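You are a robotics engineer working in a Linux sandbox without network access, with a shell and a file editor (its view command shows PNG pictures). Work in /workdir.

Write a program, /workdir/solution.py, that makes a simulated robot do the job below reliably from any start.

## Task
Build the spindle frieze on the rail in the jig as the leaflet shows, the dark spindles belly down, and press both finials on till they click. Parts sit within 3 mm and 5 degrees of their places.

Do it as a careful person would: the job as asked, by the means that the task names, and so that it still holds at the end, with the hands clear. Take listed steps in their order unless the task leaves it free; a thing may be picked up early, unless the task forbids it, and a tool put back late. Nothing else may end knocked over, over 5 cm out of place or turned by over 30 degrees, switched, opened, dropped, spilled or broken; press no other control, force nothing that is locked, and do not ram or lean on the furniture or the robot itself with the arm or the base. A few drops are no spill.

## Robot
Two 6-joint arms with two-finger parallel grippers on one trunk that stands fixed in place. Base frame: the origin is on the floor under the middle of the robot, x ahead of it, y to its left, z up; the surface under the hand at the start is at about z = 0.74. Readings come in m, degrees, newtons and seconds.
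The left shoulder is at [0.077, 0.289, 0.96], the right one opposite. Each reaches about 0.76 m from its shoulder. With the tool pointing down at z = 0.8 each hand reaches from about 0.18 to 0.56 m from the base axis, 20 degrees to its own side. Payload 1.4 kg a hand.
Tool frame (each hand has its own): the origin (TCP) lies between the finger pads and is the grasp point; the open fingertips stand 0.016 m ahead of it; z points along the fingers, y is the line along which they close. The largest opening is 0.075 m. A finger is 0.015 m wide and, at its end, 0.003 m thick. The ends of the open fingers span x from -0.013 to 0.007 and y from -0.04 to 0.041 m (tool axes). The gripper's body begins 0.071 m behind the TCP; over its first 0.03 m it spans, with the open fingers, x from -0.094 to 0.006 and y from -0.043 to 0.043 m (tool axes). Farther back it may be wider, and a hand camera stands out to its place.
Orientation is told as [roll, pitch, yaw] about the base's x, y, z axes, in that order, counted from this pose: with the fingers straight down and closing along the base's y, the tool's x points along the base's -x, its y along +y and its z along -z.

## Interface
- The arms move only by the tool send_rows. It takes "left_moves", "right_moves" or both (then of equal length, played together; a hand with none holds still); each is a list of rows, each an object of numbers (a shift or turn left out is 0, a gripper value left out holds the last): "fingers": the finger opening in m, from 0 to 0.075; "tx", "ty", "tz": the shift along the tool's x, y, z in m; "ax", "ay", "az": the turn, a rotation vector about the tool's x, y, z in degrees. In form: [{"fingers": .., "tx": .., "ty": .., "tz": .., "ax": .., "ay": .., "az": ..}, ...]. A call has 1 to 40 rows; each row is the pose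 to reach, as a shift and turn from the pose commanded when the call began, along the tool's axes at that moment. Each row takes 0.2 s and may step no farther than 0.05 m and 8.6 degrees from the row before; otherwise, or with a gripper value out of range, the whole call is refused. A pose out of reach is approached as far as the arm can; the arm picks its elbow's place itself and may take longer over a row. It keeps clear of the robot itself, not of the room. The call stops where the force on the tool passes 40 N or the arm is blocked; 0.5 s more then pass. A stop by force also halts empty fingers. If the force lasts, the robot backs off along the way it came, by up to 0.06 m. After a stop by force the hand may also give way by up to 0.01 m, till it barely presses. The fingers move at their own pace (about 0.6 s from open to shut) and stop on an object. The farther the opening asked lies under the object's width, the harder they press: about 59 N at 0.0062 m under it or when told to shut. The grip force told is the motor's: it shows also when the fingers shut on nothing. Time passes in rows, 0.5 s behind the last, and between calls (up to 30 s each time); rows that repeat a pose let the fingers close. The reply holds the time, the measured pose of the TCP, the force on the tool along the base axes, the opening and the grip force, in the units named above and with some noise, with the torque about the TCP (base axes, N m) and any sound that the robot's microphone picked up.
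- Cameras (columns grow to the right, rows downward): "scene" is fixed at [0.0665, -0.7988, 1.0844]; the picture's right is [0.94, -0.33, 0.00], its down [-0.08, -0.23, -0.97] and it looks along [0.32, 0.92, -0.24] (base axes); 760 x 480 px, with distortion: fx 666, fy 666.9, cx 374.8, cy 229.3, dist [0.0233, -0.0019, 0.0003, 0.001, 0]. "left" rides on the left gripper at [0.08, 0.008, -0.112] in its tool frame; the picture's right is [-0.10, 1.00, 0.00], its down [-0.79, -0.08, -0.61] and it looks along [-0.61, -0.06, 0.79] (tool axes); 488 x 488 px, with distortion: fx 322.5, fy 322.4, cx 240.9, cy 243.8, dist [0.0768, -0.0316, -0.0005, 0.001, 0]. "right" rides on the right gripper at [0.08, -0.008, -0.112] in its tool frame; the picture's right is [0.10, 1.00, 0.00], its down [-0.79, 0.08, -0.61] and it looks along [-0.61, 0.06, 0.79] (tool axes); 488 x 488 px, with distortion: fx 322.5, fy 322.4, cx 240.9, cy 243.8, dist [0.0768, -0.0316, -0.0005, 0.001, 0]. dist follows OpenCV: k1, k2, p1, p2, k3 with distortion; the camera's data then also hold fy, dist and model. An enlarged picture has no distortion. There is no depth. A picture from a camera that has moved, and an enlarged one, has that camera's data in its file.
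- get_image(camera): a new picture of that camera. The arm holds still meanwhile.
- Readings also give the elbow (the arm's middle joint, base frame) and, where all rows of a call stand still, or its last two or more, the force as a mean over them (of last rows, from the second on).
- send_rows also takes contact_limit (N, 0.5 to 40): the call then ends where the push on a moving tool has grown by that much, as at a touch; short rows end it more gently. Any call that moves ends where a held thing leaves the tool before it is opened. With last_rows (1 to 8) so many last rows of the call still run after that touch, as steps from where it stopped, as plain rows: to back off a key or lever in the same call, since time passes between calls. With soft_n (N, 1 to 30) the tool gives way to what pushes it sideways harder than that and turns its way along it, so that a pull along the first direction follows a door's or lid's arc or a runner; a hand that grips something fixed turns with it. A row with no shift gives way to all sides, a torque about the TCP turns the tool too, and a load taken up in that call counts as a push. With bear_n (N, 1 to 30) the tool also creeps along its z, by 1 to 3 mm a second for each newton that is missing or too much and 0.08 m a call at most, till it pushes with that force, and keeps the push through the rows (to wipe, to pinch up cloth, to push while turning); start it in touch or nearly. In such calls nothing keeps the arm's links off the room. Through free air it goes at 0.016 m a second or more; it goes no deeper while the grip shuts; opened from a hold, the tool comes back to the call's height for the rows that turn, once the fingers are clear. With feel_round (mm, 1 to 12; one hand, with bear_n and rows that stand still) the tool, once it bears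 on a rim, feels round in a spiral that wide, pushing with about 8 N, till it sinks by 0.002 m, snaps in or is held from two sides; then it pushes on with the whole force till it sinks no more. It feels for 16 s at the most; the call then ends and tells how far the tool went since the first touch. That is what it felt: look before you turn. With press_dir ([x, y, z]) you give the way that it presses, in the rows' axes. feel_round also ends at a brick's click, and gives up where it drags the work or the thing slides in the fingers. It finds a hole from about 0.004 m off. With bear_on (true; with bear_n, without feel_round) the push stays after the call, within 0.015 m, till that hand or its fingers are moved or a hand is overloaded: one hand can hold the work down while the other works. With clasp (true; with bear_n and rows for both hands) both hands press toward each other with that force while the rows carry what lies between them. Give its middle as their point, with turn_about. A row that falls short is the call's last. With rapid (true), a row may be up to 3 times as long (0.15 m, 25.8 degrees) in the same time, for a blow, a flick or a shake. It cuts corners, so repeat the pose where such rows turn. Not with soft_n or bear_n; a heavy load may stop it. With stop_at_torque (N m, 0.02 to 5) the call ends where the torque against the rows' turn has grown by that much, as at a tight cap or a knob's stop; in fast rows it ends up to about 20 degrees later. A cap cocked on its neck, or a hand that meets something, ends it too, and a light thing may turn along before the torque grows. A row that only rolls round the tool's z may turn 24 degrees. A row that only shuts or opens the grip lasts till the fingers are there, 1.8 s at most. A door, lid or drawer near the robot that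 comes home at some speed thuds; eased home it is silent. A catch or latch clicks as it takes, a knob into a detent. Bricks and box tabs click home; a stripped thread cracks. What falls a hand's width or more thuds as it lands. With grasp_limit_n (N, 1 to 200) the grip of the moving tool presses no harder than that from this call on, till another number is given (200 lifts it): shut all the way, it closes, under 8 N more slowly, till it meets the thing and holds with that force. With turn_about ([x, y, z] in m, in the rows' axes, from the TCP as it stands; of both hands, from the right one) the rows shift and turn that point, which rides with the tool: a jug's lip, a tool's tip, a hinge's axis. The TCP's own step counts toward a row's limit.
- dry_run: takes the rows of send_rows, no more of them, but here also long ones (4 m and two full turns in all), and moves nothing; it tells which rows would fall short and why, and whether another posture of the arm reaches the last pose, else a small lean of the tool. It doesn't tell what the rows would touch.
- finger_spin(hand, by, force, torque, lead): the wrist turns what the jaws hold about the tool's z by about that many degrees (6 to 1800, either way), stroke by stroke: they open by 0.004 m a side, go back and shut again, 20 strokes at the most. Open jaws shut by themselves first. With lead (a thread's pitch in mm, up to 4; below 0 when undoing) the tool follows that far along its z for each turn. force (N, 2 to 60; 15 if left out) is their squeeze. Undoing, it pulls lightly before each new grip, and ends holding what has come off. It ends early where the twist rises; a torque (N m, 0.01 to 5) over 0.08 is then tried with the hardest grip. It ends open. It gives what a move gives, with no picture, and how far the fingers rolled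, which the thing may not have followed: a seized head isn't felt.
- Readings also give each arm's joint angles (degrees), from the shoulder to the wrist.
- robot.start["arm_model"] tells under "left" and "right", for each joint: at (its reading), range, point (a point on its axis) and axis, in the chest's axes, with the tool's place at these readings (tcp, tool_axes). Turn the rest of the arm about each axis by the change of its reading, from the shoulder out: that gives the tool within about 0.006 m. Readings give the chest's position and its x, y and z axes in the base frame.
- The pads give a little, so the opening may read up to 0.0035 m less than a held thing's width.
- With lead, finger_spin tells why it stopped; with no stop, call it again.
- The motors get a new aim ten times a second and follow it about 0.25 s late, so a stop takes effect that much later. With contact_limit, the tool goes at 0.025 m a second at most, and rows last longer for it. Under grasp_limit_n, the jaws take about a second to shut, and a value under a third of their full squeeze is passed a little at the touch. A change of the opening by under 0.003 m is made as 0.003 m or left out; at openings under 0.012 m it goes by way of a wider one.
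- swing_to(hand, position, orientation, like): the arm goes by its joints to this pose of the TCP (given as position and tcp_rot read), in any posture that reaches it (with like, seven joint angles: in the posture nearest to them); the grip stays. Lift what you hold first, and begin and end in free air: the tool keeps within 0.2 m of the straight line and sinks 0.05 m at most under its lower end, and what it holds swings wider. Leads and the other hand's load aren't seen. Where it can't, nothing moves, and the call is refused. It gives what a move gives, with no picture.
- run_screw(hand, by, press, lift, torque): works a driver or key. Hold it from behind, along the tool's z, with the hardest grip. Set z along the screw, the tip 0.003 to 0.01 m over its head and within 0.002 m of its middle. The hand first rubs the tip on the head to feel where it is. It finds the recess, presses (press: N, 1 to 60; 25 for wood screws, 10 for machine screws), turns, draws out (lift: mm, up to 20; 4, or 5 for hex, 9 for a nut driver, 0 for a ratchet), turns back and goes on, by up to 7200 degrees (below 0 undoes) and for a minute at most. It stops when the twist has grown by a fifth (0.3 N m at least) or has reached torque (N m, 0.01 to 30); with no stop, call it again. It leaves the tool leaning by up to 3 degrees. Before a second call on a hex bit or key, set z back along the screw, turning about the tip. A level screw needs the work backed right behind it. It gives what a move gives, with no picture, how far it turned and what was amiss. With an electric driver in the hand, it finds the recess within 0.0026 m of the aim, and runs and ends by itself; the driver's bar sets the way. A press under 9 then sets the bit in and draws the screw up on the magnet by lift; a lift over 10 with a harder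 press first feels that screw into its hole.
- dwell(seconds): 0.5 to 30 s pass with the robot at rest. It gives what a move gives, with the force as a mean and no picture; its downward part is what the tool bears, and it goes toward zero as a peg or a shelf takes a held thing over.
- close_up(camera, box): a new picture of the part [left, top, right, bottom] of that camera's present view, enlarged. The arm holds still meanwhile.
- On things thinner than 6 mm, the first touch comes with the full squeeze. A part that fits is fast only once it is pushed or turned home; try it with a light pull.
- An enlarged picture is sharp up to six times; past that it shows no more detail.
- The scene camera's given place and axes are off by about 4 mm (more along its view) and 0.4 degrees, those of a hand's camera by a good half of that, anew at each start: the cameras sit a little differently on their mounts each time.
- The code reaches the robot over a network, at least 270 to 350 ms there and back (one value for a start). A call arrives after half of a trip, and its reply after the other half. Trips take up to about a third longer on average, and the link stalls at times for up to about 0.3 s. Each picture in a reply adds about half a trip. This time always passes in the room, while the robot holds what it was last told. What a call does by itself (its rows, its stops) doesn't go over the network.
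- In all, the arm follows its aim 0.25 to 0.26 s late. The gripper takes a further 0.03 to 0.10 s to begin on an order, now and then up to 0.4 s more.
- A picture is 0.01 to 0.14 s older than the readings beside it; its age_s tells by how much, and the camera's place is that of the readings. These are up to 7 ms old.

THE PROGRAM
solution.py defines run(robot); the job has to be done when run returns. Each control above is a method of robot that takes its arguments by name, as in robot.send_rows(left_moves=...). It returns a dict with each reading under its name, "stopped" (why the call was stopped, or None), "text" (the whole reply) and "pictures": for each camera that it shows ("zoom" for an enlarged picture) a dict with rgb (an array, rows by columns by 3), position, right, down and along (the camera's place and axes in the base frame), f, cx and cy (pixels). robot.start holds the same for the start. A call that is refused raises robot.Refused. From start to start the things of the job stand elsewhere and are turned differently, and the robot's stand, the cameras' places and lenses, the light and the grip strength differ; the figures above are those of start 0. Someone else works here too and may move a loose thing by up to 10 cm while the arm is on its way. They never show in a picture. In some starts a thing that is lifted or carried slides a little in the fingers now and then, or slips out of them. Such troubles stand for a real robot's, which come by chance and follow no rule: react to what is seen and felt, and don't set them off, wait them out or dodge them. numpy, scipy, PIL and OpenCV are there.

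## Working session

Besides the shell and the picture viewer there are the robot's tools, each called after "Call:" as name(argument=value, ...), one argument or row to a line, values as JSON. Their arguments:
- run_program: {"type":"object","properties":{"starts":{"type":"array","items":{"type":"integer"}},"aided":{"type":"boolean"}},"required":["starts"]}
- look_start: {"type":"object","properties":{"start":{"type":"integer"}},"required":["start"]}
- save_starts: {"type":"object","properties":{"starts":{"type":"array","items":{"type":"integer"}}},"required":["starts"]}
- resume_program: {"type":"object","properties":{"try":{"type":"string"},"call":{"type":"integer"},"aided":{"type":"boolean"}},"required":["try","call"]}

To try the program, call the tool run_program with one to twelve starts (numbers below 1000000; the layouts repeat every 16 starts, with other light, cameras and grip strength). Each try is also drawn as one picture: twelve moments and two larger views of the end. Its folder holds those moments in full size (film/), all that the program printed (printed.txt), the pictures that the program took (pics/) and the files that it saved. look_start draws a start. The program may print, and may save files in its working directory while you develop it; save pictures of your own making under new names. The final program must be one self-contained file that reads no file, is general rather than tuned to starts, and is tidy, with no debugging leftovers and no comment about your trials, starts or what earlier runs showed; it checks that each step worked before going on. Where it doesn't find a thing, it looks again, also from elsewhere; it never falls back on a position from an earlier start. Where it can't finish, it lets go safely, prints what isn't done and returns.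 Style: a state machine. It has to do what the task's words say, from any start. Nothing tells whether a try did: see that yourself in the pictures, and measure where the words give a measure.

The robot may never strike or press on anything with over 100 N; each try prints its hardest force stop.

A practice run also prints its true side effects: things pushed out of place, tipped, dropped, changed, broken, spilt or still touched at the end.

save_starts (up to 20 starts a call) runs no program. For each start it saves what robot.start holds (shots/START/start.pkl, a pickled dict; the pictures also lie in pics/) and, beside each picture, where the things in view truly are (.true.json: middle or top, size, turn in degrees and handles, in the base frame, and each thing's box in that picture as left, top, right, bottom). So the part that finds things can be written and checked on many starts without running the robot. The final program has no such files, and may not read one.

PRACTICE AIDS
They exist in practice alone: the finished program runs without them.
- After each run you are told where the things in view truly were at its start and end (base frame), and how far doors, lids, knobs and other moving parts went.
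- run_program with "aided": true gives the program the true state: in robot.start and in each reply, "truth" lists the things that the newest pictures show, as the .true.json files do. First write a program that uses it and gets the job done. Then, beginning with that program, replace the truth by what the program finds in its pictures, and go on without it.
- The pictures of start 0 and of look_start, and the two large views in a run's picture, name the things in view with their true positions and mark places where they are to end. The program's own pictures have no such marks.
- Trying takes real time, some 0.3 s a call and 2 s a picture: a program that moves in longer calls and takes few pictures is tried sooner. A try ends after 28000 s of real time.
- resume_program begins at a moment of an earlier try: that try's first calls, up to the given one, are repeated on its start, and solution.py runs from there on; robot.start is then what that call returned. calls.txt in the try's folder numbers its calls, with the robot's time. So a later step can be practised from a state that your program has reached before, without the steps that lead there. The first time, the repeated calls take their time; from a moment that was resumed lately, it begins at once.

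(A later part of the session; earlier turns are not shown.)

```bash
cd /workdir && cat src/g_job.py
```

```text
# ---------------------------------------------------------------- the job

TRIES = 10                  # grips that one seat may cost
PRESSES = 3                 # hard presses after which a finial that stays silent is left alone
PRESS_LIMIT = 32            # N


class Stuck(Exception):
    """The job can't go on."""


class Seat:
    """A place of the frieze, the part that is in it, and whether that part is home."""

    def __init__(self, name, y, z):
        self.name, self.offset = name, place(0, y, z)
        self.part, self.done, self.silent = None, False, False
        self.tries = self.presses = 0

    def __str__(self):
        return f"{self.name} at {self.offset[1, 3] / MM:+.0f} mm along the rail"


def leaflet_order():
    """The seats in the leaflet's order; within a step, the one farthest from the rack comes first."""
    top = RAIL_TOP + SHAFT
    return ([Seat("ball spindle", y, RAIL_TOP) for y in HOLES[::-2]]
            + [Seat("vase spindle", y, RAIL_TOP) for y in HOLES[-2::-2]]
            + [Seat("post", y, RAIL_TOP) for y in (MORTISE, -MORTISE)] + [Seat("top rail", 0, top)]
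            + [Seat("finial", y, top + TOP_RAIL_HEIGHT) for y in (MORTISE, -MORTISE)])


class Job:
    """The state machine: each state is a method that returns the next state, or None at the end.

    start       survey > take_stock > choose
    each seat   choose > plan > approach > close > lift > carry > align > lower > release > check > choose
    a finial    choose > plan_press > approach > close > press > release > check > choose
    trouble     take_back > carry;  dropped > missing > hunt > choose;  give_up > finish
    end         choose > inspect > choose > finish > report
    """

    def __init__(self, robot):
        self.robot, self.rng = robot, np.random.default_rng(1)
        self.arms = [Arm(robot, "left"), Arm(robot, "right")]
        self.bench = Bench(self.arms, self.rng)
        self.seats = leaflet_order()
        self.seat = self.part = None            # the seat being worked on and the part meant for it
        self.arm = self.eye = None              # the arm that works and the arm whose camera guides it
        self.grip = self.origin = self.goal = None
        self.last_seen = {}                     # where a part of each name went missing
        self.misses = 0                         # failed tries to lower the held part in
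        self.inspected = self.returning = False

    def run(self, state):
        while state is not None:
            try:
                state = state()
            except (Stuck, self.robot.Refused, ValueError, cv2.error) as trouble:
                print("Stopped:", trouble)
                state = self.give_up if state not in (self.give_up, self.finish) else self.report

    # ---- moving and looking

    def travel(self, arm, goal, opening=None):
        """Takes a hand to a pose on a free way; returns whether it got there."""
        for _ in range(3):
            way = route(arm, goal, self.bench.obstacles(arm), self.rng)
            if way is None:
                continue
            arm.send(way, step=0.03 if arm.load is None else 0.02, fingers=opening)
            if arm.load is not None and not self.holds(arm):
                return False
            miss = twist_between(arm.tool(), goal)
            if length(miss[:3]) < 6 * MM and length(miss[3:]) < 3 * DEG:
                return True
        return False

    def park(self, arm):
        """Takes a hand up and to its own side."""
        home = pose((0.28, 0.36 * arm.sign, 1.02), pointing(8 * DEG, 0))
        if length(arm.tool()[:3, 3] - home[:3, 3]) > 0.02 and not self.travel(arm, home):
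            raise Stuck(f"the {arm.side} hand can't be taken out of the way")

    def back_off(self):
        """Opens the working hand and draws it back along its fingers."""
        arm = self.arm
        arm.load = None
        arm.set_fingers(KINDS[self.part.name].opening)
        arm.send([arm.tool() @ pose(-STAND_OFF * UP)], step=0.015)

    def view_of(self, point, arm=None, **wishes):
        """A picture of a point from a good place, by the nearer arm unless one is named; None if that fails."""
        if arm is None:
            arm = min(self.arms, key=lambda arm: length(point - arm.chain.points[0]))
            self.park(self.bench.other(arm))
        target = viewpoint(arm, point, self.bench.obstacles(arm), **wishes)
        if target is None or not self.travel(arm, target):
            return None
        view = self.bench.look(arm)
        return view if view.placed else None

    def on_bench(self, x, y, z):
        return apply(self.bench.T, np.array([x, y, z]) * MM)

    def holds(self, arm):
        """Whether the fingers are still kept apart by the part."""
        return arm.opening > KINDS[self.part.name].width - 9 * MM

    def spare(self, name):
        """The known parts of this name that are in no seat."""
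        taken = [seat.part for seat in self.seats]
        return [part for part in self.bench.parts if part.name == name and part not in taken]

    def is_at(self, part, T, views):
        """Fits a part to each view near the pose T; returns how far it stands above it, or None if it isn't there."""
        kind, heights = KINDS[part.name], []
        for view in views:
            options = [(T, spread([0.7, 0.7, 1.5], 0.5), 0.05), (T, spread([2, 2, 6], 2), 0)]
            if view is None or not self.bench.best_fit(view, part, options, 0.65):
                return None
            aside, up, lean = kind.misfit(part, T)
            if aside > 2.5 * MM or lean > 3 * DEG:
                return None
            heights.append(up)
        return max(heights)

    def examine(self, part, T):
        """Like is_at, with pictures taken for the purpose from up to three sides."""
        ends = KINDS[part.name].tips if part.name == "top rail" else [part.skin.mean(axis=0)]
        for side in (0, 35, -35):
            views = (self.view_of(point, distance=0.22, lean=30, side=side) for point in apply(T, ends))
            height = self.is_at(part, T, views)
            if height is not None:
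                return height
        return None

    def slots(self, name):
        """The places in the racks for spindles or for posts."""
        xs, y = (POST_SLOTS, -RACK_Y) if name == "post" else (SPINDLE_SLOTS, RACK_Y)
        return [self.bench.T @ place(x, y, RACK_TOP) for x in xs]

    def open_holes(self, name):
        """The places on the bottom rail that take such a part and have none yet."""
        return [self.bench.T @ seat.offset for seat in self.seats
                if seat.part is None and KINDS[seat.name] is KINDS[name]]

    def read_holes(self, places, name):
        """Finds out which part like the named one stands the right way up at each place; returns those found."""
        bench, found = self.bench, []
        names = [other for other, kind in KINDS.items() if kind is KINDS[name]]
        unknown = [slot for slot in (make(name, T) for T in places) if bench.free(slot)]
        bench.parts += unknown
        for side in (45, 20, -30, 45, 0, 60):
            if not unknown:
                break
            middle = np.mean([slot.T[:3, 3] for slot in unknown[:3]], axis=0) + 50 * MM * UP
            view = self.view_of(middle, distance=0.27, lean=15, side=np.sign(middle[1]) * side)
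            for slot in list(unknown) if view is not None else []:
                bench.forget(slot)
                scores = [bench.locate(view, make(other, slot.T), spread(0.6, 0.4)) for other in names]
                if max(scores) > 0.7:
                    found.append(make(names[int(np.argmax(scores))]))
                    bench.settle(found[-1], slot.T)
                    unknown.remove(slot)
                else:
                    bench.parts.append(slot)
        for slot in unknown:
            bench.forget(slot)
        return found

    # ---- states: finding things

    def survey(self):
        """Finds the jig."""
        left, right = self.arms
        for arm, x, y in ((left, 0.36, 0.10), (right, 0.36, -0.10), (left, 0.30, 0.05), (right, 0.40, -0.15)):
            self.park(self.bench.other(arm))
            if self.travel(arm, pose((x, y, 1.02), pointing(10 * DEG, 0)), WIDE_OPEN) and self.bench.find_frame(arm):
                return self.take_stock
        raise Stuck("the jig wasn't found")

    def take_stock(self):
        """Finds the parts where the kit lays them out."""
        left, right = self.arms
        for arm, name in ((left, "ball spindle"), (right, "post")):
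            self.park(self.bench.other(arm))
            self.view_of(self.on_bench(0, arm.sign * RACK_Y / 2, 30), arm, distance=0.33)
            self.read_holes(self.slots(name), name)
        view = self.view_of(self.on_bench(*LAID_OUT["finial"]), right, distance=0.22, side=-30)
        while view is not None and len(self.spare("finial")) < 2 and self.bench.discover(view, "finial"):
            pass
        view = self.view_of(self.on_bench(*LAID_OUT["top rail"]), distance=0.36, lean=0)
        if view is not None:
            self.bench.discover(view, "top rail")
        return self.choose

    def hunt(self):
        """Searches for a part that isn't where it was: in the holes that fit it, or all over the bench."""
        name = self.seat.name
        if name in LAID_OUT:
            near = self.last_seen.get(name, self.on_bench(*LAID_OUT[name]))
            points = [self.on_bench(x, y, 20) for x in (-130, 20) for y in (-330, -200, -70, 70, 200, 330)]
            points.sort(key=lambda point: length(point - near))
            for point in [np.r_[near[:2], points[0][2]]] + points:
                view = self.view_of(point, distance=0.36 if name == "top rail" else 0.26, lean=0)
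                if view is not None and self.bench.discover(view, name):
                    return self.choose
        elif self.read_holes(self.open_holes(name), name) + self.read_holes(self.slots(name), name):
            return self.choose
        raise Stuck(f"no {name} was found")

    def missing(self):
        """Gives up the idea of where the part is."""
        self.last_seen[self.part.name] = self.part.T[:3, 3]
        self.bench.forget(self.part)
        self.seat.part = None
        return self.hunt

    # ---- states: deciding

    def choose(self):
        """Takes the next open seat and a part for it."""
        self.seat = seat = next((seat for seat in self.seats if not seat.done), None)
        if seat is None or seat.name == "top rail":
            if not self.inspected:
                return self.inspect
            if seat is None:
                return self.finish
        if seat.tries >= TRIES:
            raise Stuck(f"the {seat} doesn't go in")
        if seat.part is not None:
            self.part = seat.part
            return self.plan_press
        spare = self.spare(seat.name)
        if not spare:
            return self.hunt
        if self.part not in spare:              # one that stands in the seat already, else the nearest
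            target = (self.bench.T @ seat.offset)[:3, 3]
            self.part = min(spare, key=lambda part: (length(part.T[:3, 3] - target) > 0.02, part.T[0, 3]))
        return self.plan

    def grips_at(self, T):
        """For each arm, its best grips on the part where that has the pose T; after a failure others get a chance."""
        found = []
        for arm in self.arms:
            obstacles = [body for body in self.bench.obstacles(arm, but=self.part) if body.name != "hand"]
            tools, cost = best_grips(arm, self.part, T, obstacles)
            found.append((tools, cost + 4 * max(self.seat.tries - 2, 0) * self.rng.random(len(cost))))
        return found

    def stopovers(self):
        """Places where the part may be set down for a new grip."""
        bench, name = self.bench, self.part.name
        if name == "finial":
            spots = [bench.T @ place(x, y, 0) for x in (-80, -130) for y in (-120, -40, 40)]
        else:
            spots = [T for T in self.open_holes(name) if not np.allclose(T, bench.T @ self.seat.offset)]
        return [T for T in spots if all(length(T[:3, 3] - part.T[:3, 3]) > 0.03 for part in bench.parts)]

    def plan(self):
        """Chooses the hand and its grip, and whether the part goes straight to its seat or by a stopover."""
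        part, seat = self.part, self.bench.T @ self.seat.offset
        self.seat.tries += 1

        def leg(source, target):
            cost = np.array([a[1] + b[1] + KINDS[part.name].costs for a, b in zip(source, target)])
            hand, grip = np.unravel_index(cost.argmin(), cost.shape)
            return cost.min(), self.arms[hand], source[hand][0][grip]

        here, there = self.grips_at(part.T), self.grips_at(seat)
        cost, self.arm, tool = leg(here, there)
        self.goal = seat
        for T in self.stopovers() if cost > 30 else []:
            between = self.grips_at(T)
            first, second = leg(here, between), leg(between, there)
            if 20 + first[0] * 0.5 + second[0] < cost:
                cost, self.arm, tool, self.goal = 20 + first[0] * 0.5 + second[0], first[1], first[2], T
        if not np.isfinite(cost):
            raise Stuck(f"no hand can take the {part.name} to its place")
        self.grip = inverse(part.T) @ tool
        return self.approach

    def plan_press(self):
        """Chooses the grip that puts the wrist most nearly over the part, since a soft wrist gives sideways."""
        self.seat.tries += 1
        options = self.grips_at(self.part.T)
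        cost = np.array([cost + np.abs(KINDS[self.part.name].tilts / DEG - 11) for _, cost in options])
        if not np.isfinite(cost.min()):
            raise Stuck(f"no hand can press the {self.seat}")
        hand, grip = np.unravel_index(cost.argmin(), cost.shape)
        self.arm, self.grip = self.arms[hand], inverse(self.part.T) @ options[hand][0][grip]
        return self.approach

    # ---- states: handling a part

    def approach(self):
        """Brings the open fingers round the part."""
        arm, part, bench = self.arm, self.part, self.bench
        kind, settled = KINDS[part.name], part in bench.settled
        self.park(bench.other(arm))
        if not self.travel(arm, part.T @ self.grip @ pose(-STAND_OFF * UP), kind.opening):
            return self.choose
        for step in range(6):
            view, before = bench.look(arm), part.T
            doubt = spread(0.5, 0.6) if settled else spread([3, 3, 0.3], [0.2, 0.2, 1.5])
            if not bench.best_fit(view, part, [(part.T, doubt, 0)], 0.6) and step == 0:
                return self.missing
            if settled:
                part.T = before
            miss = twist_between(arm.tool(), part.T @ self.grip)[:3]
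            if length(miss) < (1.2 + 0.2 * step) * MM and abs(miss @ arm.tool()[:3, 1]) < (0.6 + 0.2 * step) * MM:
                return self.close
            arm.send([part.T @ self.grip], step=0.015)
        self.back_off()
        return self.choose

    def close(self):
        """Shuts the fingers and checks that they hold the part."""
        arm, part = self.arm, self.part
        hold = inverse(arm.tool()) @ part.T
        for listener in self.arms:
            listener.clicked = False
        arm.set_fingers(0)
        if abs(arm.opening + 1 * MM - KINDS[part.name].width) > 4 * MM:
            self.back_off()
            return self.missing
        if part is self.seat.part:
            return self.press
        if part in self.bench.settled:
            self.bench.settled.remove(part)
        arm.load, arm.hold, self.origin, self.returning = part, hold, part.T, False
        return self.lift

    def lift(self):
        """Draws the part straight up; one that stays behind is put down for a better grip."""
        arm, depth = self.arm, KINDS[self.part.name].depth
        arm.send([shifted(arm.tool(), (depth + HOVER) * UP)], step=0.008)
        if not self.holds(arm):
            return self.dropped
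        self.bench.follow_load(arm, arm, False)
        slid = self.part.T[2, 3] - self.origin[2, 3] < depth + 2 * MM
        return self.take_back if slid else self.carry

    def carry(self):
        """Brings the part over its goal."""
        arm, kind = self.arm, KINDS[self.part.name]
        self.park(self.bench.other(arm))
        goals = self.goal @ kind.spins
        tools = goals @ inverse(arm.hold)
        cost = pose_cost(arm, grip_stages(tools, kind), arm.skin(kind.opening), self.bench.obstacles(arm),
                         least_room=0.3 * DEG, least_spare=-3 * MM)
        for k in np.argsort(cost)[:2]:
            if np.isfinite(cost[k]) and self.travel(arm, shifted(tools[k], (kind.depth + HOVER) * UP)):
                self.goal, self.eye, self.misses = goals[k], arm, 0
                return self.align
            if not self.holds(arm):
                return self.dropped
        return self.take_back

    def take_back(self):
        """Makes the place where the held part came from its goal, so that it can be gripped anew."""
        self.arm.hold_still()
        if not self.holds(self.arm):
            return self.dropped
        if self.returning:
            raise Stuck(f"the {self.part.name} can't be put back")
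        self.goal, self.returning = self.origin, True
        return self.carry

    def follow(self, touching=False):
        """Measures the held part; where its own hand sees too little, the other hand's camera is fetched."""
        arm, bench = self.arm, self.bench
        if (self.eye is not arm or self.part.name != "top rail") and bench.follow_load(arm, self.eye, touching):
            return True
        other = bench.other(arm)
        tips = apply(self.goal, KINDS[self.part.name].tips) + 15 * MM * UP
        tip = tips[np.argmax(tips[:, 1] * other.sign)]
        for side in np.roll([0, 30, -30], -self.misses):
            if self.view_of(tip, other, distance=0.2, lean=35, side=side) and bench.follow_load(arm, other, touching):
                self.eye = other
                return True
        return False

    def align(self):
        """Lines the part up just over its goal."""
        arm, part = self.arm, self.part
        kind = KINDS[part.name]
        for depth in kind.depths:
            over = shifted(self.goal, (depth + 4 * MM) * UP)
            for step in range(7):
                if not self.holds(arm):
                    return self.dropped
                if not self.follow():
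                    return self.take_back
                aside, up, lean = kind.misfit(part, over)
                if aside < (0.7 + 0.2 * step) * MM and abs(up) < 3 * MM and lean < 1 * DEG:
                    break
                arm.send([kind.nearest_spin(over, part.T) @ inverse(arm.hold)], step=0.005)
        return self.lower

    def lower(self):
        """Lets the part down step by step; where it sticks, it is lifted and lined up anew."""
        arm, part = self.arm, self.part
        kind = KINDS[part.name]
        nudge = self.rng.normal(0, [1.2 * MM, 1.2 * MM, 0, 0, 0, 0.3 * DEG]) * (self.misses > 1)
        goal = moved(kind.nearest_spin(self.goal, part.T), nudge)
        for aim in np.linspace(kind.depths[-1] - 5 * MM, kind.proud - 1.5 * MM, 1 + len(kind.depths)):
            arm.send([shifted(goal, aim * UP) @ inverse(arm.hold)], step=0.003, contact_limit=20)
            if not self.holds(arm):
                return self.dropped
            self.follow(touching=True)
            if kind.misfit(part, goal)[1] > max(aim + 4.2 * MM, 5 * MM):
                arm.send([shifted(goal, (kind.depth + 6 * MM) * UP) @ inverse(arm.hold)], step=0.005)
                self.eye, self.misses = arm, self.misses + 1
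                return self.align if self.misses < 6 else self.take_back
        return self.release

    def release(self):
        """Lets go of the part."""
        self.back_off()
        return self.check

    def dropped(self):
        """The part has left the fingers; unless it fell into its goal, it has to be found anew."""
        self.back_off()
        near = length(self.part.T[:3, 3] - self.goal[:3, 3]) < 0.06
        self.inspected = False
        return self.check if near else self.missing

    def press(self):
        """Pushes the gripped finial straight down, harder and harder, until it clicks."""
        arm = self.arm
        rest, idle = arm.read, arm.force[2]
        for _ in range(20):
            arm.bear_down(rest, 3 * MM)
            if arm.clicked or arm.reply["stopped"] or arm.force[2] - idle > PRESS_LIMIT or not self.holds(arm):
                break
        arm.ease_off()
        self.seat.presses += 1
        self.goal = self.bench.T @ self.seat.offset
        return self.release

    # ---- states: checking and ending

    def check(self):
        """Looks whether the part that was let go stands at its goal."""
        part, seat, bench = self.part, self.seat, self.bench
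        kind, self.inspected = KINDS[part.name], False
        bench.settled = [other for other in bench.settled if other is not part]
        height = None if part.name == "top rail" else self.is_at(part, self.goal, [bench.look(self.arm)])
        if height is None or height > kind.proud + 1.5 * MM:
            height = self.examine(part, self.goal)
        if height is None:
            return self.missing
        if height > kind.proud + 1.5 * MM:
            seat.part = None
        elif length(self.goal[:3, 3] - (bench.T @ seat.offset)[:3, 3]) < MM:
            seat.silent = kind.proud > 0 and not any(arm.clicked for arm in self.arms)
            seat.part, seat.done = part, not seat.silent or seat.presses >= PRESSES
            bench.settle(part, shifted(self.goal, (0 if seat.done else kind.proud) * UP))
        elif part.name not in ("finial", "top rail"):
            bench.settle(part, self.goal)
        return self.choose

    def inspect(self):
        """Looks over all that is built, and reopens a seat whose part isn't home any more."""
        bench = self.bench
        doubtful = [seat for seat in self.seats if seat.done]
        for y in (-90, 90):
            view = self.view_of(self.on_bench(0, y, 100), distance=0.3, lean=30)
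            for seat in list(doubtful):
                T = seat.part.T
                height, seat.part.T = self.is_at(seat.part, T, [view]), T
                if height is not None and height < 1.5 * MM:
                    doubtful.remove(seat)
        for seat in doubtful:
            part, T = seat.part, seat.part.T
            bench.settled.remove(part)
            height = self.examine(part, T)
            if height is not None and height < 1.5 * MM:
                bench.settle(part, T)
                continue
            seat.part, seat.done = None, False
            if height is None:
                self.last_seen[part.name] = T[:3, 3]
                bench.forget(part)
        self.inspected = True
        return self.choose

    def give_up(self):
        """Sets down what a hand still holds."""
        for arm in self.arms:
            if arm.load is not None:
                depth = KINDS[arm.load.name].depth
                self.park(self.bench.other(arm))
                self.travel(arm, shifted(self.origin @ inverse(arm.hold), (depth + HOVER) * UP))
                height = arm.load.T[2, 3] - self.origin[2, 3]
                arm.send([shifted(arm.tool(), -height * UP)], step=0.004, contact_limit=12)
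                self.back_off()
        return self.finish

    def finish(self):
        """Takes both hands clear."""
        for arm in self.arms:
            self.park(arm)
        return self.report

    def report(self):
        """Tells what isn't done."""
        open_seats = [f"{seat} (no click was heard)" if seat.silent else str(seat)
                      for seat in self.seats if seat.silent or not seat.done]
        print("Not done: " + "; ".join(open_seats) if open_seats else "Done: the frieze is built.")


def run(robot):
    job = Job(robot)
    job.run(job.survey)
```

```bash
cd /workdir && cat src/a_geometry.py src/b_bench.py
```

```text
"""Builds the spindle frieze with two arms and their hand cameras.

The arms' readings are too coarse for the joints of the frieze, so every pick and
every insertion is steered by fitting a solid model of the bench to the edges in
the hand camera's picture.  The job itself is a state machine (see Job).

Poses are 4 x 4 matrices in the base frame.  A twist is a shift and a rotation
vector along the base axes, about the pose's own origin.
"""
import cv2
import numpy as np
from scipy.spatial.transform import Rotation

MM = 1e-3
DEG = np.pi / 180
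UP = np.array([0.0, 0.0, 1.0])


# ---------------------------------------------------------------- poses

def turn(vector):
    return Rotation.from_rotvec(np.array(vector, float)).as_matrix()


def turn_vector(matrix):
    return Rotation.from_matrix(matrix).as_rotvec()


def pose(position=(0, 0, 0), axes=np.eye(3)):
    T = np.zeros(np.broadcast_shapes(np.shape(position)[:-1], np.shape(axes)[:-2]) + (4, 4))
    T[..., :3, :3], T[..., :3, 3], T[..., 3, 3] = axes, position, 1
    return T


def inverse(T):
    return pose(-T[:3, :3].T @ T[:3, 3], T[:3, :3].T)


def apply(T, points):
    return np.asarray(points, float) @ T[:3, :3].T + T[:3, 3]


def moved(T, twist):
    return pose(T[..., :3, 3] + twist[..., :3], turn(twist[..., 3:]) @ T[..., :3, :3])


def shifted(T, shift):
    return pose(T[..., :3, 3] + shift, T[..., :3, :3])


def twist_between(A, B):
    turning = B[..., :3, :3] @ np.swapaxes(A[..., :3, :3], -1, -2)
    return np.concatenate([B[..., :3, 3] - A[..., :3, 3], turn_vector(turning)], axis=-1)


def place(x, y, z):
    return pose(np.array([x, y, z]) * MM)


def spun(angles):
    return pose(axes=turn(np.multiply.outer(angles, UP)))


def pointing(tilt, yaw):
    """Axes of a tool that leans its fingers forward from straight down by tilt, heading yaw."""
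    return turn(np.multiply.outer(yaw, UP)) @ turn(np.multiply.outer(np.pi - tilt, [0, 1, 0]))


def glide(A, B, shares):
    return moved(A, np.outer(shares, twist_between(A, B)))


def length(v):
    return np.linalg.norm(v, axis=-1)


def unit(v):
    return v / np.maximum(np.linalg.norm(v, axis=-1, keepdims=True), 1e-12)


def spread(shift_mm, turn_deg, axes=None):
    """Covariance of a twist from standard deviations along the given axes."""
    sd = np.r_[np.ones(3) * shift_mm * MM, np.ones(3) * turn_deg * DEG]
    A = np.kron(np.eye(2), np.eye(3) if axes is None else axes)
    return A @ np.diag(sd ** 2) @ A.T


def carried_over(arm):
    """Maps a twist about one point to the same twist about a point `arm` away."""
    A = np.tile(np.eye(6), np.shape(arm)[:-1] + (1, 1))
    A[..., :3, 3:] = np.cross(np.asarray(arm)[..., None, :], np.eye(3))
    return A


# ---------------------------------------------------------------- solids

def line_points(a, b):
    n = max(2, int(length(b - a) / MM))
    return a + np.outer((np.arange(n) + 0.5) / n, b - a), np.tile((b - a) / n, (n, 1))


class Box:
    """A block with eased edges; sizes in mm, upright about (x, y)."""

    def __init__(self, size_x, size_y, z0, z1, x=0.0, y=0.0, ease=0.2):
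        self.lo = np.array([x - size_x / 2, y - size_y / 2, z0]) * MM
        self.hi = np.array([x + size_x / 2, y + size_y / 2, z1]) * MM
        ends = np.array([self.lo + ease * MM, self.hi - ease * MM])
        points, steps, faces = [], [], []
        for along in range(3):
            i, j = (along + 1) % 3, (along + 2) % 3
            for side_i in (0, 1):
                for side_j in (0, 1):
                    a, b = ends[0].copy(), ends[1].copy()
                    a[i] = b[i] = ends[side_i, i]
                    a[j] = b[j] = ends[side_j, j]
                    P, S = line_points(a, b)
                    points.append(P[1:-1])
                    steps.append(S[1:-1])
                    faces.append(np.tile([i + 3 * side_i, j + 3 * side_j], (len(P) - 2, 1)))
        self.points, self.steps, self.faces = map(np.concatenate, (points, steps, faces))
        self.skin = np.concatenate([np.linspace(P[0], P[-1], len(P) // 14 + 2) for P in points])

    def distance(self, points):
        out = np.maximum(self.lo - points, points - self.hi)
        return length(np.maximum(out, 0)) + np.minimum(out.max(axis=1), 0)

    def outline(self, eye):
        seen = np.r_[eye < self.lo, eye > self.hi][self.faces].any(axis=1)
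        return self.points[seen], self.steps[seen]

    def hit(self, eye, rays):
        """Ray parameter of the first hit (inf for a miss) and the face that is hit."""
        rays = np.where(np.abs(rays) < 1e-12, 1e-12, rays)
        a, b = (self.lo - eye) / rays, (self.hi - eye) / rays
        near, far = np.minimum(a, b), np.maximum(a, b).min(axis=1)
        t = near.max(axis=1)
        return np.where((t < far) & (t > 0), t, np.inf), near.argmax(axis=1)


class Turned:
    """A turned piece about the z axis; the profile is (z, radius) in mm, from the foot up."""

    def __init__(self, profile):
        closed = np.array([(profile[0][0], 0)] + list(profile) + [(profile[-1][0], 0)], float)
        self.z = (closed[:, 0] + 1e-3 * np.arange(len(closed))) * MM
        self.r = closed[:, 1] * MM
        self.normal = unit(np.c_[np.diff(self.z), -np.diff(self.r)])
        self.bend = np.diff(np.arctan2(self.normal[:, 1], self.normal[:, 0]))
        self.patch = np.r_[0, np.cumsum(np.abs(self.bend) > 28 * DEG)]
        width = 2 * self.r.max() / MM + 0.1
        self.bounds = Box(width, width, self.z[0] / MM - 0.1, self.z[-1] / MM + 0.1)
        self.lo, self.hi = self.bounds.lo, self.bounds.hi
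        a = np.arange(6) * np.pi / 3
        self.skin = np.concatenate([np.c_[r * np.cos(a), r * np.sin(a), z + 0 * a] for z, r in profile]) * MM

    def distance(self, points):
        out = np.c_[length(points[:, :2]) - self.r.max(), self.z[0] - points[:, 2], points[:, 2] - self.z[-1]]
        return length(np.maximum(out, 0)) + np.minimum(out.max(axis=1), 0)

    def outline(self, eye):
        reach, bearing = np.hypot(eye[0], eye[1]), np.arctan2(eye[1], eye[0])
        nr, nz = self.normal.T
        limit = (nr * self.r[:-1] + nz * (self.z[:-1] - eye[2])) / (nr * reach + 1e-12)
        points, steps = [], []
        for k in np.flatnonzero(np.abs(limit) < 1):
            for a in bearing + np.array([-1, 1]) * np.arccos(limit[k]):
                P, S = line_points(*[np.array([self.r[m] * np.cos(a), self.r[m] * np.sin(a), self.z[m]])
                                     for m in (k, k + 1)])
                points.append(P)
                steps.append(S)
        a = np.arange(64) * np.pi / 32
        facing = np.cos(a - bearing) > limit[:, None]
        for k, bend in enumerate(self.bend):
            rim = facing[k] & facing[k + 1] & (abs(bend) > 28 * DEG)
            if bend > 0:
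                rim |= facing[k] != facing[k + 1]
            c, s, r = np.cos(a[rim]), np.sin(a[rim]), self.r[k + 1]
            points.append(np.c_[r * c, r * s, np.full(len(c), self.z[k + 1])])
            steps.append(np.c_[-s, c, 0 * c] * r * np.pi / 32)
        return np.concatenate(points), np.concatenate(steps)

    def hit(self, eye, rays):
        t, patch = np.full(len(rays), np.inf), np.zeros(len(rays), int)
        near = np.isfinite(self.bounds.hit(eye, rays)[0])
        if near.any():
            d = rays[near][:, :, None]
            slope = np.diff(self.r) / np.diff(self.z)
            r0, r1 = self.r[:-1] + slope * (eye[2] - self.z[:-1]), slope * d[:, 2]
            a = d[:, 0] ** 2 + d[:, 1] ** 2 - r1 ** 2
            b = eye[0] * d[:, 0] + eye[1] * d[:, 1] - r0 * r1
            square = b * b - a * (eye[0] ** 2 + eye[1] ** 2 - r0 ** 2)
            best = np.full(a.shape, np.inf)
            for sign in (-1, 1):
                root = (-b + sign * np.sqrt(np.abs(square))) / np.where(a == 0, 1e-18, a)
                z = eye[2] + root * d[:, 2]
                inside = (square >= 0) & (root > 0) & (z >= self.z[:-1]) & (z <= self.z[1:])
                best = np.where(inside, np.minimum(best, root), best)
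            t[near], patch[near] = best.min(axis=1), self.patch[best.argmin(axis=1)]
        return t, patch


def round_hole(x, y, z, width):
    a = np.arange(32) * np.pi / 16
    r = width / 2 * MM
    return (np.array([x, y, z]) * MM + r * np.c_[np.cos(a), np.sin(a), 0 * a],
            np.c_[-np.sin(a), np.cos(a), 0 * a] * r * np.pi / 16)


def square_hole(x, y, z, width):
    corners = (np.array([x, y, z]) + width / 2 * np.array([[1, -1, 0], [1, 1, 0], [-1, 1, 0], [-1, -1, 0]])) * MM
    sides = [line_points(corners[k], corners[(k + 1) % 4]) for k in range(4)]
    return tuple(np.concatenate([side[k][1:-1] for side in sides]) for k in (0, 1))


def flute(side, x, y, z0, z1, width):
    """The rim of a dark upright groove in the face at x, turned by quarter turns; its long sides count little."""
    along = np.linspace(z0 + 2, z1 - 2, 20)
    rim = ([(x, y + way * width / 2, z, 0, 0, way) for way in (1, -1) for z in along]
           + [(x, y, z0, 0, 2, 0), (x, y, z1, 0, -2, 0)])
    quarter = turn(side * np.pi / 2 * UP)
    return np.array(rim)[:, :3] * MM @ quarter.T, np.array(rim)[:, 3:] * MM @ quarter.T


class Body:
    """A rigid thing on the bench: solids, the rims of dark holes in them, and where it is thought to be."""

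    def __init__(self, name, solids, holes=(), T=None):
        self.name, self.solids, self.holes = name, solids, holes
        self.T = np.eye(4) if T is None else T
        self.skin = np.concatenate([solid.skin for solid in solids])

    def distance(self, points, horizon):
        """How far each point is from the body, where that is under the horizon."""
        nearest = np.full(len(points), horizon)
        around = apply(self.T, self.skin)
        close = np.flatnonzero(points[:, 2] < around[:, 2].max() + horizon)
        local = apply(inverse(self.T), points[close])
        for solid in self.solids:
            near = ((local > solid.lo - horizon) & (local < solid.hi + horizon)).all(axis=1)
            nearest[close[near]] = np.minimum(nearest[close[near]], solid.distance(local[near]))
        return nearest

    def hit(self, eye, rays):
        back = inverse(self.T)
        eye, rays = apply(back, eye), rays @ self.T[:3, :3]
        t, surface = np.full(len(rays), np.inf), np.zeros(len(rays), int)
        for k, solid in enumerate(self.solids):
            depth, face = solid.hit(eye, rays)
            surface = np.where(depth < t, 32 * k + face, surface)
            t = np.minimum(t, depth)
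        return t, surface

    def outline(self, eye):
        """Points on the edges that face the eye, the steps between them, and which are rims of holes."""
        eye = apply(inverse(self.T), eye)
        parts = [solid.outline(eye) for solid in self.solids]
        solid_count = sum(len(P) for P, _ in parts)
        parts += [(P, S) for P, S in self.holes if unit(np.cross(P - P[0], S).sum(axis=0)) @ unit(eye - P[0]) > 0.25]
        points, steps = (np.concatenate([part[k] for part in parts]) for k in (0, 1))
        return apply(self.T, points), steps @ self.T[:3, :3].T, np.arange(len(points)) >= solid_count



# ---------------------------------------------------------------- the kit (sizes in mm)
# The bench frame lies on the table under the middle of the bottom rail, y along the rail.
# A spindle's or post's frame lies at its lower shoulder, a finial's and the top rail's underneath.

TABLE_HEIGHT = 0.74
RACK_TOP, RAIL_TOP, SHAFT, TOP_RAIL_HEIGHT = 20, 34, 100, 22
HOLES, MORTISE = (104, 52, 0, -52, -104), 156
RACK_Y = 270
SPINDLE_SLOTS, POST_SLOTS = (-120, -65, -10, 45, 100), (25, 90)
LAID_OUT = {"finial": (-85, -RACK_Y, 35), "top rail": (-120, -80, 20)}      # where to look first for loose parts

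FOOT = [(-11, 2.8), (-7, 4.8), (0, 4.8), (0, 9.5), (8.6, 9.5)]
HEAD = [(91, 9.5), (100, 9.5), (100, 4.8), (107, 4.8), (111, 2.8)]
VASE = [(13, 6), (18, 9.4), (26, 11.8), (34, 11.8), (44, 9.7), (58, 7.2), (70, 5.7), (80.5, 5.2), (84, 8), (88, 6)]
BALL = [(12, 6), (15, 8), (18.7, 5.5), (37, 5.5), (40, 8.1), (44.2, 10.5), (50, 11.8), (55.8, 10.5), (60, 8.1),
        (63, 5.5), (81.7, 5.5), (85, 8), (88, 6)]
SHAPES = {
    "ball spindle": [Turned(FOOT + BALL + HEAD)],
    "vase spindle": [Turned(FOOT + VASE + HEAD)],
    "post": [Box(28.4, 28.4, 0, 99.6), Box(14.4, 14.4, 99.6, 119.5), Box(14.4, 14.4, -11, 0),
             Turned([(119.1, 4.6), (122, 5.3), (122, 4), (131.5, 4), (134, 2.7)])],
    "finial": [Turned([(0, 13), (8.9, 13), (13.2, 8.3), (17.7, 11.9), (22.7, 12.8), (28.5, 11.2), (33.8, 6.1),
                       (36, 1.9)])],
    "top rail": [Box(36.7, 364.8, 13.8, 22.2), Box(32.7, 361.2, 0, 13.8)],
    "table": [Box(260, 770, -30, 0, x=-60, y=-45), Box(100, 125, -30, 0, x=120, y=277.5),
              Box(100, 215, -30, 0, x=120, y=-322.5)],      # only where it is bare
    "jig": [Box(72.4, 400.5, 0, 20.2), Box(32.4, 360.2, 20.2, 34.1)],
    "racks": [Box(280.3, 48.5, 0, 20.2, x=-10, y=y) for y in (RACK_Y, -RACK_Y)],
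}
OPENINGS = {
    "jig": [round_hole(0, y, RAIL_TOP, 9.8) for y in HOLES]
           + [square_hole(0, y, RAIL_TOP, 14.5) for y in (MORTISE, -MORTISE)],
    "top rail": [square_hole(0, y, TOP_RAIL_HEIGHT, 14.5) for y in (MORTISE, -MORTISE)],
    "post": [flute(side, 14.2, y, 16, 84, 1.6) for side in range(4) for y in (-6, 0, 6)],
}


def make(name, T=None):
    return Body(name, SHAPES[name], OPENINGS.get(name, ()), T)
```

```bash
cd /workdir && cat src/d_arm.py src/e_plan.py
```

```text
# ---------------------------------------------------------------- arms (sizes in mm, tool frame)

JOINTS = [0, 1, 3, 4, 5, 6]
STIFFNESS = np.array([80, 80, 80, 10, 10, 10])      # of the joints, in N m per radian
WIDE_OPEN = 0.075
PAD = 5                     # how far ahead of the TCP the pads take hold
# Sections of a finger: z, its two ends in x, its thickness.
FINGER = np.array([(16, -5, 7.5, 2.5), (0, -19, 7.5, 5), (-12, -27, 7.5, 7), (-27, -52, 7.5, 14),
                   (-42, -97, 7.5, 22), (-70, -97, 7.5, 24.5)])
# The outline that a finger shows to its camera: x, y outward from the pad, z.
FINGER_OUTLINE = np.array([(7.5, 13.4, -28), (7.5, 7, -12.6), (7.5, 2.2, 13.9), (7.5, 0, 14), (-3.9, 0, 15.8),
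                           (-18.3, 0, -0.8), (-30.3, 0, -20)])
WRIST = [Box(106, 88, -84, -58, x=-44), Box(60, 60, -200, -84, x=-44), Box(70, 64, -200, -132, x=-102),
         Box(90, 12, -125, -110, x=30), Box(30, 44, -132, -101, x=89)]


def finger_points(opening, sections=FINGER):
    """Points on the faces of both fingers, one set for each."""
    levels = np.concatenate([np.linspace(a, b, 3)[1:] for a, b in zip(sections[:-1], sections[1:])] + [sections[:1]])
    one = np.array([(x, opening / 2 / MM + y, z) for z, back, front, thick in levels
                    for x in np.linspace(back, front, int((front - back) / 14) + 2) for y in (0, thick)]) * MM
    return one, one * [1, -1, 1]


class Chain:
    """An arm's joints: the tool's pose for given angles, and the angles for a given pose."""

    def __init__(self, model, chest):
        self.rest = np.radians(model["at"])[JOINTS]
        self.limits = np.radians(model["range"])[JOINTS]
        self.limits[2, 0] = 20 * DEG            # the elbow is straight a little below this
        self.points = apply(chest, np.array(model["point"])[JOINTS])
        self.axes = unit(np.array(model["axis"])[JOINTS]) @ chest[:3, :3].T
        self.tool = chest @ pose(model["tcp"], turn(turn_vector(np.transpose(model["tool_axes"]))))

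    def forward(self, angles):
        T, axes, points = np.tile(np.eye(4), (len(angles), 1, 1)), [], []
        for axis, point, angle in zip(self.axes, self.points, (angles - self.rest).T):
            axes.append(T[:, :3, :3] @ axis)
            points.append(T[:, :3, :3] @ point + T[:, :3, 3])
            R = turn(np.outer(angle, axis))
            T = T @ pose(point - R @ point, R)
        T = T @ self.tool
        return T, np.concatenate([np.cross(axes, T[:, :3, 3] - points), axes], axis=2).transpose(1, 2, 0)

    def bearing(self, points):
        return np.arctan2(points[..., 1] - self.points[0, 1], points[..., 0] - self.points[0, 0])

    def solve(self, targets, angles=None, rounds=10):
        """Angles for each pose, and the least room that they leave to the joints' ends (-1: no solution)."""
        if angles is None:
            angles = np.tile(np.radians([0, 25, 90, 45, 90, 0]), (len(targets), 1))
            angles[:, 0] = self.bearing(targets[:, :3, 3]) * self.axes[0, 2]
        weights = np.array([1, 1, 1, 0.15, 0.15, 0.15])
        for _ in range(rounds):
            T, J = self.forward(angles)
            miss, J = twist_between(T, targets) * weights, J * weights[:, None]
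            JT = J.transpose(0, 2, 1)
            step = np.linalg.solve(JT @ J + 2e-5 * np.eye(6), JT @ miss[..., None])[..., 0]
            angles = np.clip(angles + step / np.maximum(1, np.abs(step).max(axis=1) / 0.6)[:, None], *self.limits.T)
        room = np.minimum(angles - self.limits[:, 0], self.limits[:, 1] - angles) * [1, 1, 0.25, 1, 1, 0.5]
        return angles, np.where(length(miss) < 0.5 * MM, room.min(axis=1), -1.0)


class Arm:
    """One arm with its gripper and camera.

    A Kalman filter learns from the pictures how far the true tool lies from its reading.
    Its state holds the joints' offsets, the base's and the tool's own misplacement, the
    sag under gravity, the joints' play, and a remainder that fades as the arm moves on.
    """

    PLAY, REMAINDER = slice(24, 30), slice(30, 36)
    PRIOR = np.concatenate([                    # standard deviations
        np.radians([0.4, 0.5, 0.5, 1.3, 1.0, 2.8]),                         # joint offsets
        np.array([6, 6, 3]) * MM, np.radians([0.2, 0.3, 1.0]),              # base
        np.ones(3) * 1.2 * MM, np.ones(3) * 0.3 * DEG,                      # tool
        np.radians([0.1, 0.6, 1.0, 2.0, 1.5, 0.1]),                         # sag
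        np.radians([0.14, 0.06, 0.06, 0.06, 0.08, 0.08]),                   # play
        np.ones(3) * 0.6 * MM, np.ones(3) * 0.12 * DEG])                    # remainder
    SAG = {10: -1.0, 19: 1.3, 21: 3.0, 22: 1.5}         # the errors that the arm's own weight sets off from zero

    def __init__(self, robot, side):
        start = robot.start
        self.robot, self.side, self.sign = robot, side, 1 if side == "left" else -1
        self.chain = Chain(start["arm_model"][side], pose(start["chest position"], np.transpose(start["chest axes"])))
        self.errors, self.doubt = np.zeros(36), np.diag(self.PRIOR ** 2)
        self.errors[list(self.SAG)] = np.radians(list(self.SAG.values()))
        self.angles, self.clicked = self.chain.rest, False
        self.note(start)
        self.commanded, self.gap = self.read, np.zeros(3)
        self.mount_as_read = inverse(self.read) @ View(start["pictures"][side], self).read
        self.mount, self.calibrated = self.mount_as_read.copy(), False
        self.load = self.hold = None            # the part in the fingers and its pose in the tool frame

    def listen(self, reply):
        self.clicked |= any(word in str(reply.get("heard")) for word in ("snap", "click"))
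        return reply

    def note(self, reply):
        """Takes in the readings of a reply."""
        self.reply = self.listen(reply)
        axes = Rotation.from_euler("xyz", reply[self.side + "_tcp_rot"], degrees=True).as_matrix()
        self.read = pose(reply[self.side + "_position"], axes @ np.diag([-1.0, 1.0, -1.0]))
        self.opening = reply[self.side + "_grip_width"]
        self.force = np.array(reply[self.side + "_force"])
        angles = np.radians(reply[self.side + "_joint angles"])[JOINTS]
        travel, self.angles = np.abs(angles - self.angles), angles
        kept = np.ones(36)
        kept[self.PLAY] = np.exp(-(travel / (2 * DEG)) ** 2)
        kept[self.REMAINDER] = 0.98 * np.exp(-travel.sum() / (80 * DEG))
        fresh = 1 - kept ** 2
        fresh[self.PLAY] = 1
        self.errors = self.errors * kept
        self.doubt = self.doubt * np.outer(kept, kept) + np.diag(fresh * self.PRIOR ** 2)

    def effects(self, angles):
        """The tool's twist for a unit of each error, at each set of angles."""
        T, J = self.chain.forward(angles)
        own = np.zeros_like(J)
        own[:, :3, :3] = own[:, 3:, 3:] = T[:, :3, :3]
        lever = -(carried_over(-0.1 * T[:, :3, 2]) @ J)[:, 2:3]
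        return np.concatenate([J, carried_over(T[:, :3, 3] - self.chain.points[0]), own, J * lever, J,
                               np.broadcast_to(np.eye(6), J.shape)], axis=2)

    def tool(self):
        return moved(self.read, self.effects(self.angles[None])[0] @ self.errors)

    def reach(self, targets):
        """The readings at which the true tool has these poses, and the joints' room there."""
        angles, _ = self.chain.solve(targets)
        for _ in range(2):
            readings = moved(targets, -self.effects(angles) @ self.errors)
            angles, room = self.chain.solve(readings, angles, 3)
        return readings, room

    def camera_effects(self):
        return carried_over(self.read[:3, :3] @ self.mount[:3, 3]) @ self.effects(self.angles[None])[0]

    def camera_doubt(self):
        H = self.camera_effects()
        return H @ self.doubt @ H.T

    def learn(self, view, information, cov):
        """Takes in a camera pose that was fitted, from the predicted pose with the covariance cov."""
        H, offset = self.camera_effects(), twist_between(self.tool() @ self.mount, view.T)
        gain = self.doubt @ H.T @ np.linalg.inv(np.eye(6) + information @ H @ self.doubt @ H.T)
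        self.errors = self.errors + gain @ (information + np.linalg.inv(cov)) @ offset
        doubt = self.doubt - gain @ information @ H @ self.doubt
        self.doubt = (doubt + doubt.T) / 2

    def picture(self):
        """A new view from the hand's camera, with the hand itself blocked out."""
        view = View(self.listen(self.robot.get_image(camera=self.side))["pictures"][self.side], self)
        self.read = view.read @ inverse(self.mount_as_read)
        if not self.calibrated:
            self.calibrate(view)
        view.T = self.tool() @ self.mount
        back, margin = inverse(self.mount), 3 if self.calibrated else 14
        for k in range(len(FINGER) - 1):
            for points in finger_points(self.opening, FINGER[k:k + 2]):
                view.block(apply(back, points), margin)
        view.block(apply(back, WRIST[0].skin), margin + 6)
        return view

    def calibrate(self, view):
        """Finds where the camera sits on its mount from the outlines of the fingers."""
        corners = (FINGER_OUTLINE + [0, self.opening / 2 / MM, 0]) * MM
        sides = [line_points(a, b) for flip in (1, -1)
                 for a, b in zip(corners[:-1] * [1, flip, 1], corners[1:] * [1, flip, 1]) if length(a - b) > 0]
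        points, steps = (np.concatenate([side[k][::2] for side in sides]) for k in (0, 1))
        back = inverse(self.mount_as_read)
        normal = unit(view.lens(apply(back, points + steps)) - view.lens(apply(back, points)))[:, ::-1] * [1, -1]
        best, grid = np.zeros(3), np.mgrid[-6:7, -6:7, -6:7].reshape(3, -1).T * MM
        for step, blur in ((1.0, 1.8), (0.3, 0.9), (0.08, 0.8)):
            smooth, tries = cv2.GaussianBlur(view.rgb, (0, 0), blur), best + grid * step
            uv = view.lens(apply(back, (points + tries[:, None]).reshape(-1, 3))).reshape(len(tries), -1, 2)
            contrast = length(view.sample(smooth, uv + normal * blur) - view.sample(smooth, uv - normal * blur))
            score = np.tanh(contrast / 20).mean(axis=1)
            best = tries[score.argmax()]
        if score.max() > 0.7:
            self.mount, self.calibrated = shifted(self.mount_as_read, -best), True

    def skin(self, opening=None):
        """Points on the hand and on what it holds, with the room that each needs round it."""
        fingers = np.concatenate(finger_points(self.opening if opening is None else opening))
        points = np.concatenate([fingers] + [solid.skin for solid in WRIST])
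        room = np.interp(-points[:, 2], [-10 * MM, 50 * MM], [2 * MM, 8 * MM])
        if self.load is not None and opening is None:
            points = np.concatenate([points, apply(self.hold, self.load.skin)])
            room = np.r_[room, np.zeros(len(self.load.skin))]
        return points, room

    def play(self, path, fingers=None, **limits):
        """Commands these readings, one row each."""
        for first in range(0, len(path), 40):
            poses = inverse(self.commanded) @ np.array(path[first:first + 40])
            rows = [dict(zip(("tx", "ty", "tz", "ax", "ay", "az"), map(float, row)))
                    for row in np.c_[poses[:, :3, 3], turn_vector(poses[:, :3, :3]) / DEG]]
            if fingers is not None:
                rows[0]["fingers"] = float(fingers)
            self.note(self.robot.send_rows(**{self.side + "_moves": rows}, **limits))
            self.commanded = path[first + len(rows) - 1]
            if self.reply["stopped"] or any("out of reach" in key for key in self.reply):
                self.commanded = self.read
                break
        if self.load is not None:
            self.load.T = self.tool() @ self.hold

    def path_to(self, readings, step):
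        """Rows that ease from the last command through the readings and rest at each."""
        path = [self.commanded]
        for reading in readings:
            twist = twist_between(path[-1], reading)
            count = int(max(length(twist[:3]) / step, length(twist[3:]) / (5 * DEG))) + 1
            shares = np.arange(1, count + 1) / count
            eased = shares + 0.4 * shares * (1 - shares) * (2 * shares - 1)
            path += [*glide(path[-1], reading, eased), reading, reading]
        return path[1:]

    def send(self, targets, step=0.03, fingers=None, **limits):
        """Moves the true tool through poses in straight lines."""
        self.play(self.path_to(self.reach(np.array(targets))[0], step), fingers, **limits)
        if not limits:                          # the next move makes up for a gap that is wide or lasts
            gap = twist_between(self.commanded, self.read)
            lasts = length(gap[:3] - self.gap) < 0.4 * length(gap[:3])
            share = 0.7 if lasts else np.clip(length(gap[:3]) / 0.014, 0.2, 0.7)
            self.commanded, self.gap = moved(self.commanded, share * gap), gap[:3]

    def hold_still(self):
        """Fetches fresh readings."""
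        self.play([self.commanded])

    def set_fingers(self, opening):
        self.play([self.commanded] * 3, opening)

    def bear_down(self, rest, depth):
        """Commands the tool deeper, allowing for the way the soft joints give, and keeps it over the reading rest."""
        J = self.chain.forward(self.angles[None])[1][0]
        give = J @ (J[2] / STIFFNESS)
        drift = twist_between(self.read, rest) * [1, 1, 0, 1, 1, 1]
        self.play(self.path_to([moved(self.commanded, 0.7 * drift - depth * give / give[2])], 0.003))

    def ease_off(self):
        self.play(self.path_to([self.read], 0.01))


# ---------------------------------------------------------------- planning

HOVER = 12 * MM             # a part is carried off and brought in this far clear of its seat
STAND_OFF = 45 * MM         # the fingers come in, and leave, over this length along their own line
TILTS = np.radians(np.arange(0, 80, 5))


class Kind:
    """How a kind of part is gripped and put in (mm).

    Its width between the pads; the spots to hold it by, as height and distance toward the
    hand; how many turns about its upright leave it the same; how deep it goes into its seat;
    the points that have to meet the seat; and how far it stands proud until it is pressed.
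    A part with several depths meets something at each of them, the deepest first.
    """

    def __init__(self, width, spots, turns, depths, tips, proud=0, heading=0):
        self.depths = np.array(depths) * MM
        self.width, self.depth, self.proud, self.round = width * MM, self.depths[0], proud * MM, turns > 4
        self.opening, self.tips = self.width + 17 * MM, np.array(tips) * MM
        self.spins = spun(np.arange(turns) * 2 * np.pi / turns)
        height, back = np.repeat(spots, len(TILTS), axis=0).T
        self.tilts = np.tile(TILTS, len(spots))
        grips = pose(np.c_[-back, 0 * back, height] * MM, pointing(self.tilts, 0)) @ place(0, 0, -PAD)
        self.grips = self.spins @ (spun(heading * DEG) @ grips)[:, None]       # by (spot, tilt) and spin
        tilt = self.tilts / DEG
        self.costs = (0.5 * np.abs(tilt - 15) + np.maximum(tilt - 30, 0) * (height + 20) / 100
                      + 0.2 * np.abs(height[0] - height) + 0.3 * np.abs(back))

    def nearest_spin(self, T, like):
        """The pose T, turned as the part's shape allows to match another pose best."""
        turning = T[:3, :3].T @ like[:3, :3]
        angle = np.arctan2(turning[1, 0] - turning[0, 1], turning[0, 0] + turning[1, 1])
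        share = 2 * np.pi / len(self.spins)
        return T @ spun(angle if self.round else share * np.round(angle / share))

    def misfit(self, part, T):
        """How far a part is from the pose T: sideways and upward at its worst tip, and its lean."""
        T = self.nearest_spin(T, part.T)
        off = apply(part.T, self.tips) - apply(T, self.tips)
        return length(off[:, :2]).max(), off[np.abs(off[:, 2]).argmax(), 2], length(twist_between(part.T, T)[3:])


SPINDLE = Kind(19, [(87, 0)], 24, [11], [(0, 0, -11)])
KINDS = {"ball spindle": SPINDLE, "vase spindle": SPINDLE,
         "post": Kind(28, [(80, 0), (68, 0), (55, 0)], 4, [13], [(7, 7, -11), (-7, -7, -11)]),
         "finial": Kind(25, [(15, 0), (18, 0)], 24, [12], [(0, 0, 0)], proud=2),
         "top rail": Kind(36, [(14, 0), (17, 0), (15, 15), (15, 30), (15, 45), (15, -30)], 2, [34, 22],
                          [(0, MORTISE, 0), (0, -MORTISE, 0)], heading=90)}


def clearance(poses, skin, obstacles, horizon=25 * MM):
    """The least room to spare round the skin, for each obstacle and each pose."""
    points, room = skin
    world = (points @ poses[:, :3, :3].transpose(0, 2, 1) + poses[:, None, :3, 3]).reshape(-1, 3)
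    return np.array([(body.distance(world, horizon).reshape(len(poses), -1) - room).min(axis=1) for body in obstacles])


def pose_cost(arm, stages, skin, obstacles, least_room=2.5 * DEG, least_spare=0.0):
    """Cost of bringing the hand to each pose of the first stage and on through the others (inf: can't)."""
    first = stages[0]
    heading = np.arctan2(-first[:, 0, 1], first[:, 1, 1]) - arm.chain.bearing(first[:, :3, 3])
    cost = 0.08 * np.abs(np.angle(np.exp(1j * heading))) / DEG
    cost[cost > 10] = np.inf
    room, spare = np.full(len(first), np.inf), np.full(len(first), np.inf)
    for poses in stages:
        live = np.isfinite(cost) & (room > least_room) & (spare > least_spare)
        if live.any():
            room[live] = np.minimum(room[live], arm.reach(poses[live])[1])
            live &= room > least_room
        if live.any():
            spare[live] = np.minimum(spare[live], clearance(poses[live], skin, obstacles).min(axis=0))
    cost += 2 * np.maximum(6 - room / DEG, 0) + 3 * np.maximum(2 - spare / MM, 0)
    return np.where((room > least_room) & (spare > least_spare), cost, np.inf)


def grip_stages(tools, kind):
    return [tools, shifted(tools, (kind.depth + HOVER) * UP), tools @ pose(-STAND_OFF * UP)]


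def best_grips(arm, part, T, obstacles):
    """For each (height, tilt): the cheapest tool pose to grip the part where it has the pose T, and its cost."""
    kind = KINDS[part.name]
    tools = T @ kind.grips
    cost = pose_cost(arm, grip_stages(tools.reshape(-1, 4, 4), kind), arm.skin(kind.opening),
                     obstacles + [make(part.name, T)]).reshape(tools.shape[:2])
    return tools[np.arange(len(tools)), cost.argmin(axis=1)], cost.min(axis=1)


def route(arm, goal, obstacles, rng):
    """Poses to pass through on a free way to the goal; None if no way is found."""
    start, skin = arm.tool(), arm.skin()
    ends = np.array([start, goal])
    end_spare, end_room = clearance(ends, skin, obstacles), arm.reach(ends)[1]
    ways = [ends]
    for size in np.linspace(0.3, 1.6, 240):
        twists = size * rng.normal([-0.03, 0, 0.05, 0, -0.1, 0], [0.04, 0.04, 0.05, 0, 0.15, 0], (2, 6))
        vias = moved(ends, twists)[rng.permutation([True, rng.random() < 0.6])]
        ways.append(np.array([start, *vias, goal]))
    steps = [length(twist_between(way[:-1], way[1:]) * [1, 1, 1, 0.15, 0.15, 0.15]) for way in ways]
    for k in np.argsort([legs.sum() + 0.03 * len(legs) for legs in steps]):
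        way = ways[k]
        path = np.concatenate([glide(A, B, np.linspace(0, 1, int(size / 0.012) + 2))
                               for A, B, size in zip(way[:-1], way[1:], steps[k])])
        growth = 0.15 * np.maximum(length(path[:, None, :3, 3] - ends[:, :3, 3]) - 0.03, 0)
        needed = np.minimum(12 * MM, (end_spare[:, None] - 1.5 * MM + growth).min(axis=2))
        if (clearance(path, skin, obstacles) >= needed).all() and arm.reach(path)[1].min() >= min(DEG, *end_room):
            return list(way[1:])
    return None


def viewpoint(arm, point, obstacles, distance=0.26, lean=10, side=0):
    """A tool pose whose camera has the point in the free part of its picture; None if there is none."""
    tilt, swing, far = (a.ravel() for a in np.meshgrid(TILTS[:13], np.radians(np.arange(-75, 76, 15)), [1, 1.2, 1.45]))
    axes = pointing(tilt, arm.chain.bearing(point) + swing)
    rays = axes @ arm.mount[:3, :3] @ unit(np.array([0, -0.4, 1])) * (far * distance)[:, None]
    tools = pose(point - rays - axes @ arm.mount[:3, 3], axes)
    cost = pose_cost(arm, [tools, tools @ pose(15 * MM * UP)], arm.skin(), obstacles)
    cost += 0.4 * np.abs(tilt / DEG - lean) + 0.15 * np.abs(swing / DEG - side) + 30 * (far - 1)
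    others = [body for body in obstacles if body.distance(point[None], 0.01)[0] > 5 * MM]
    cost += 30 * (first_hit(others, point, -rays)[0] < 1)
    return tools[cost.argmin()] if np.isfinite(cost.min()) else None
```

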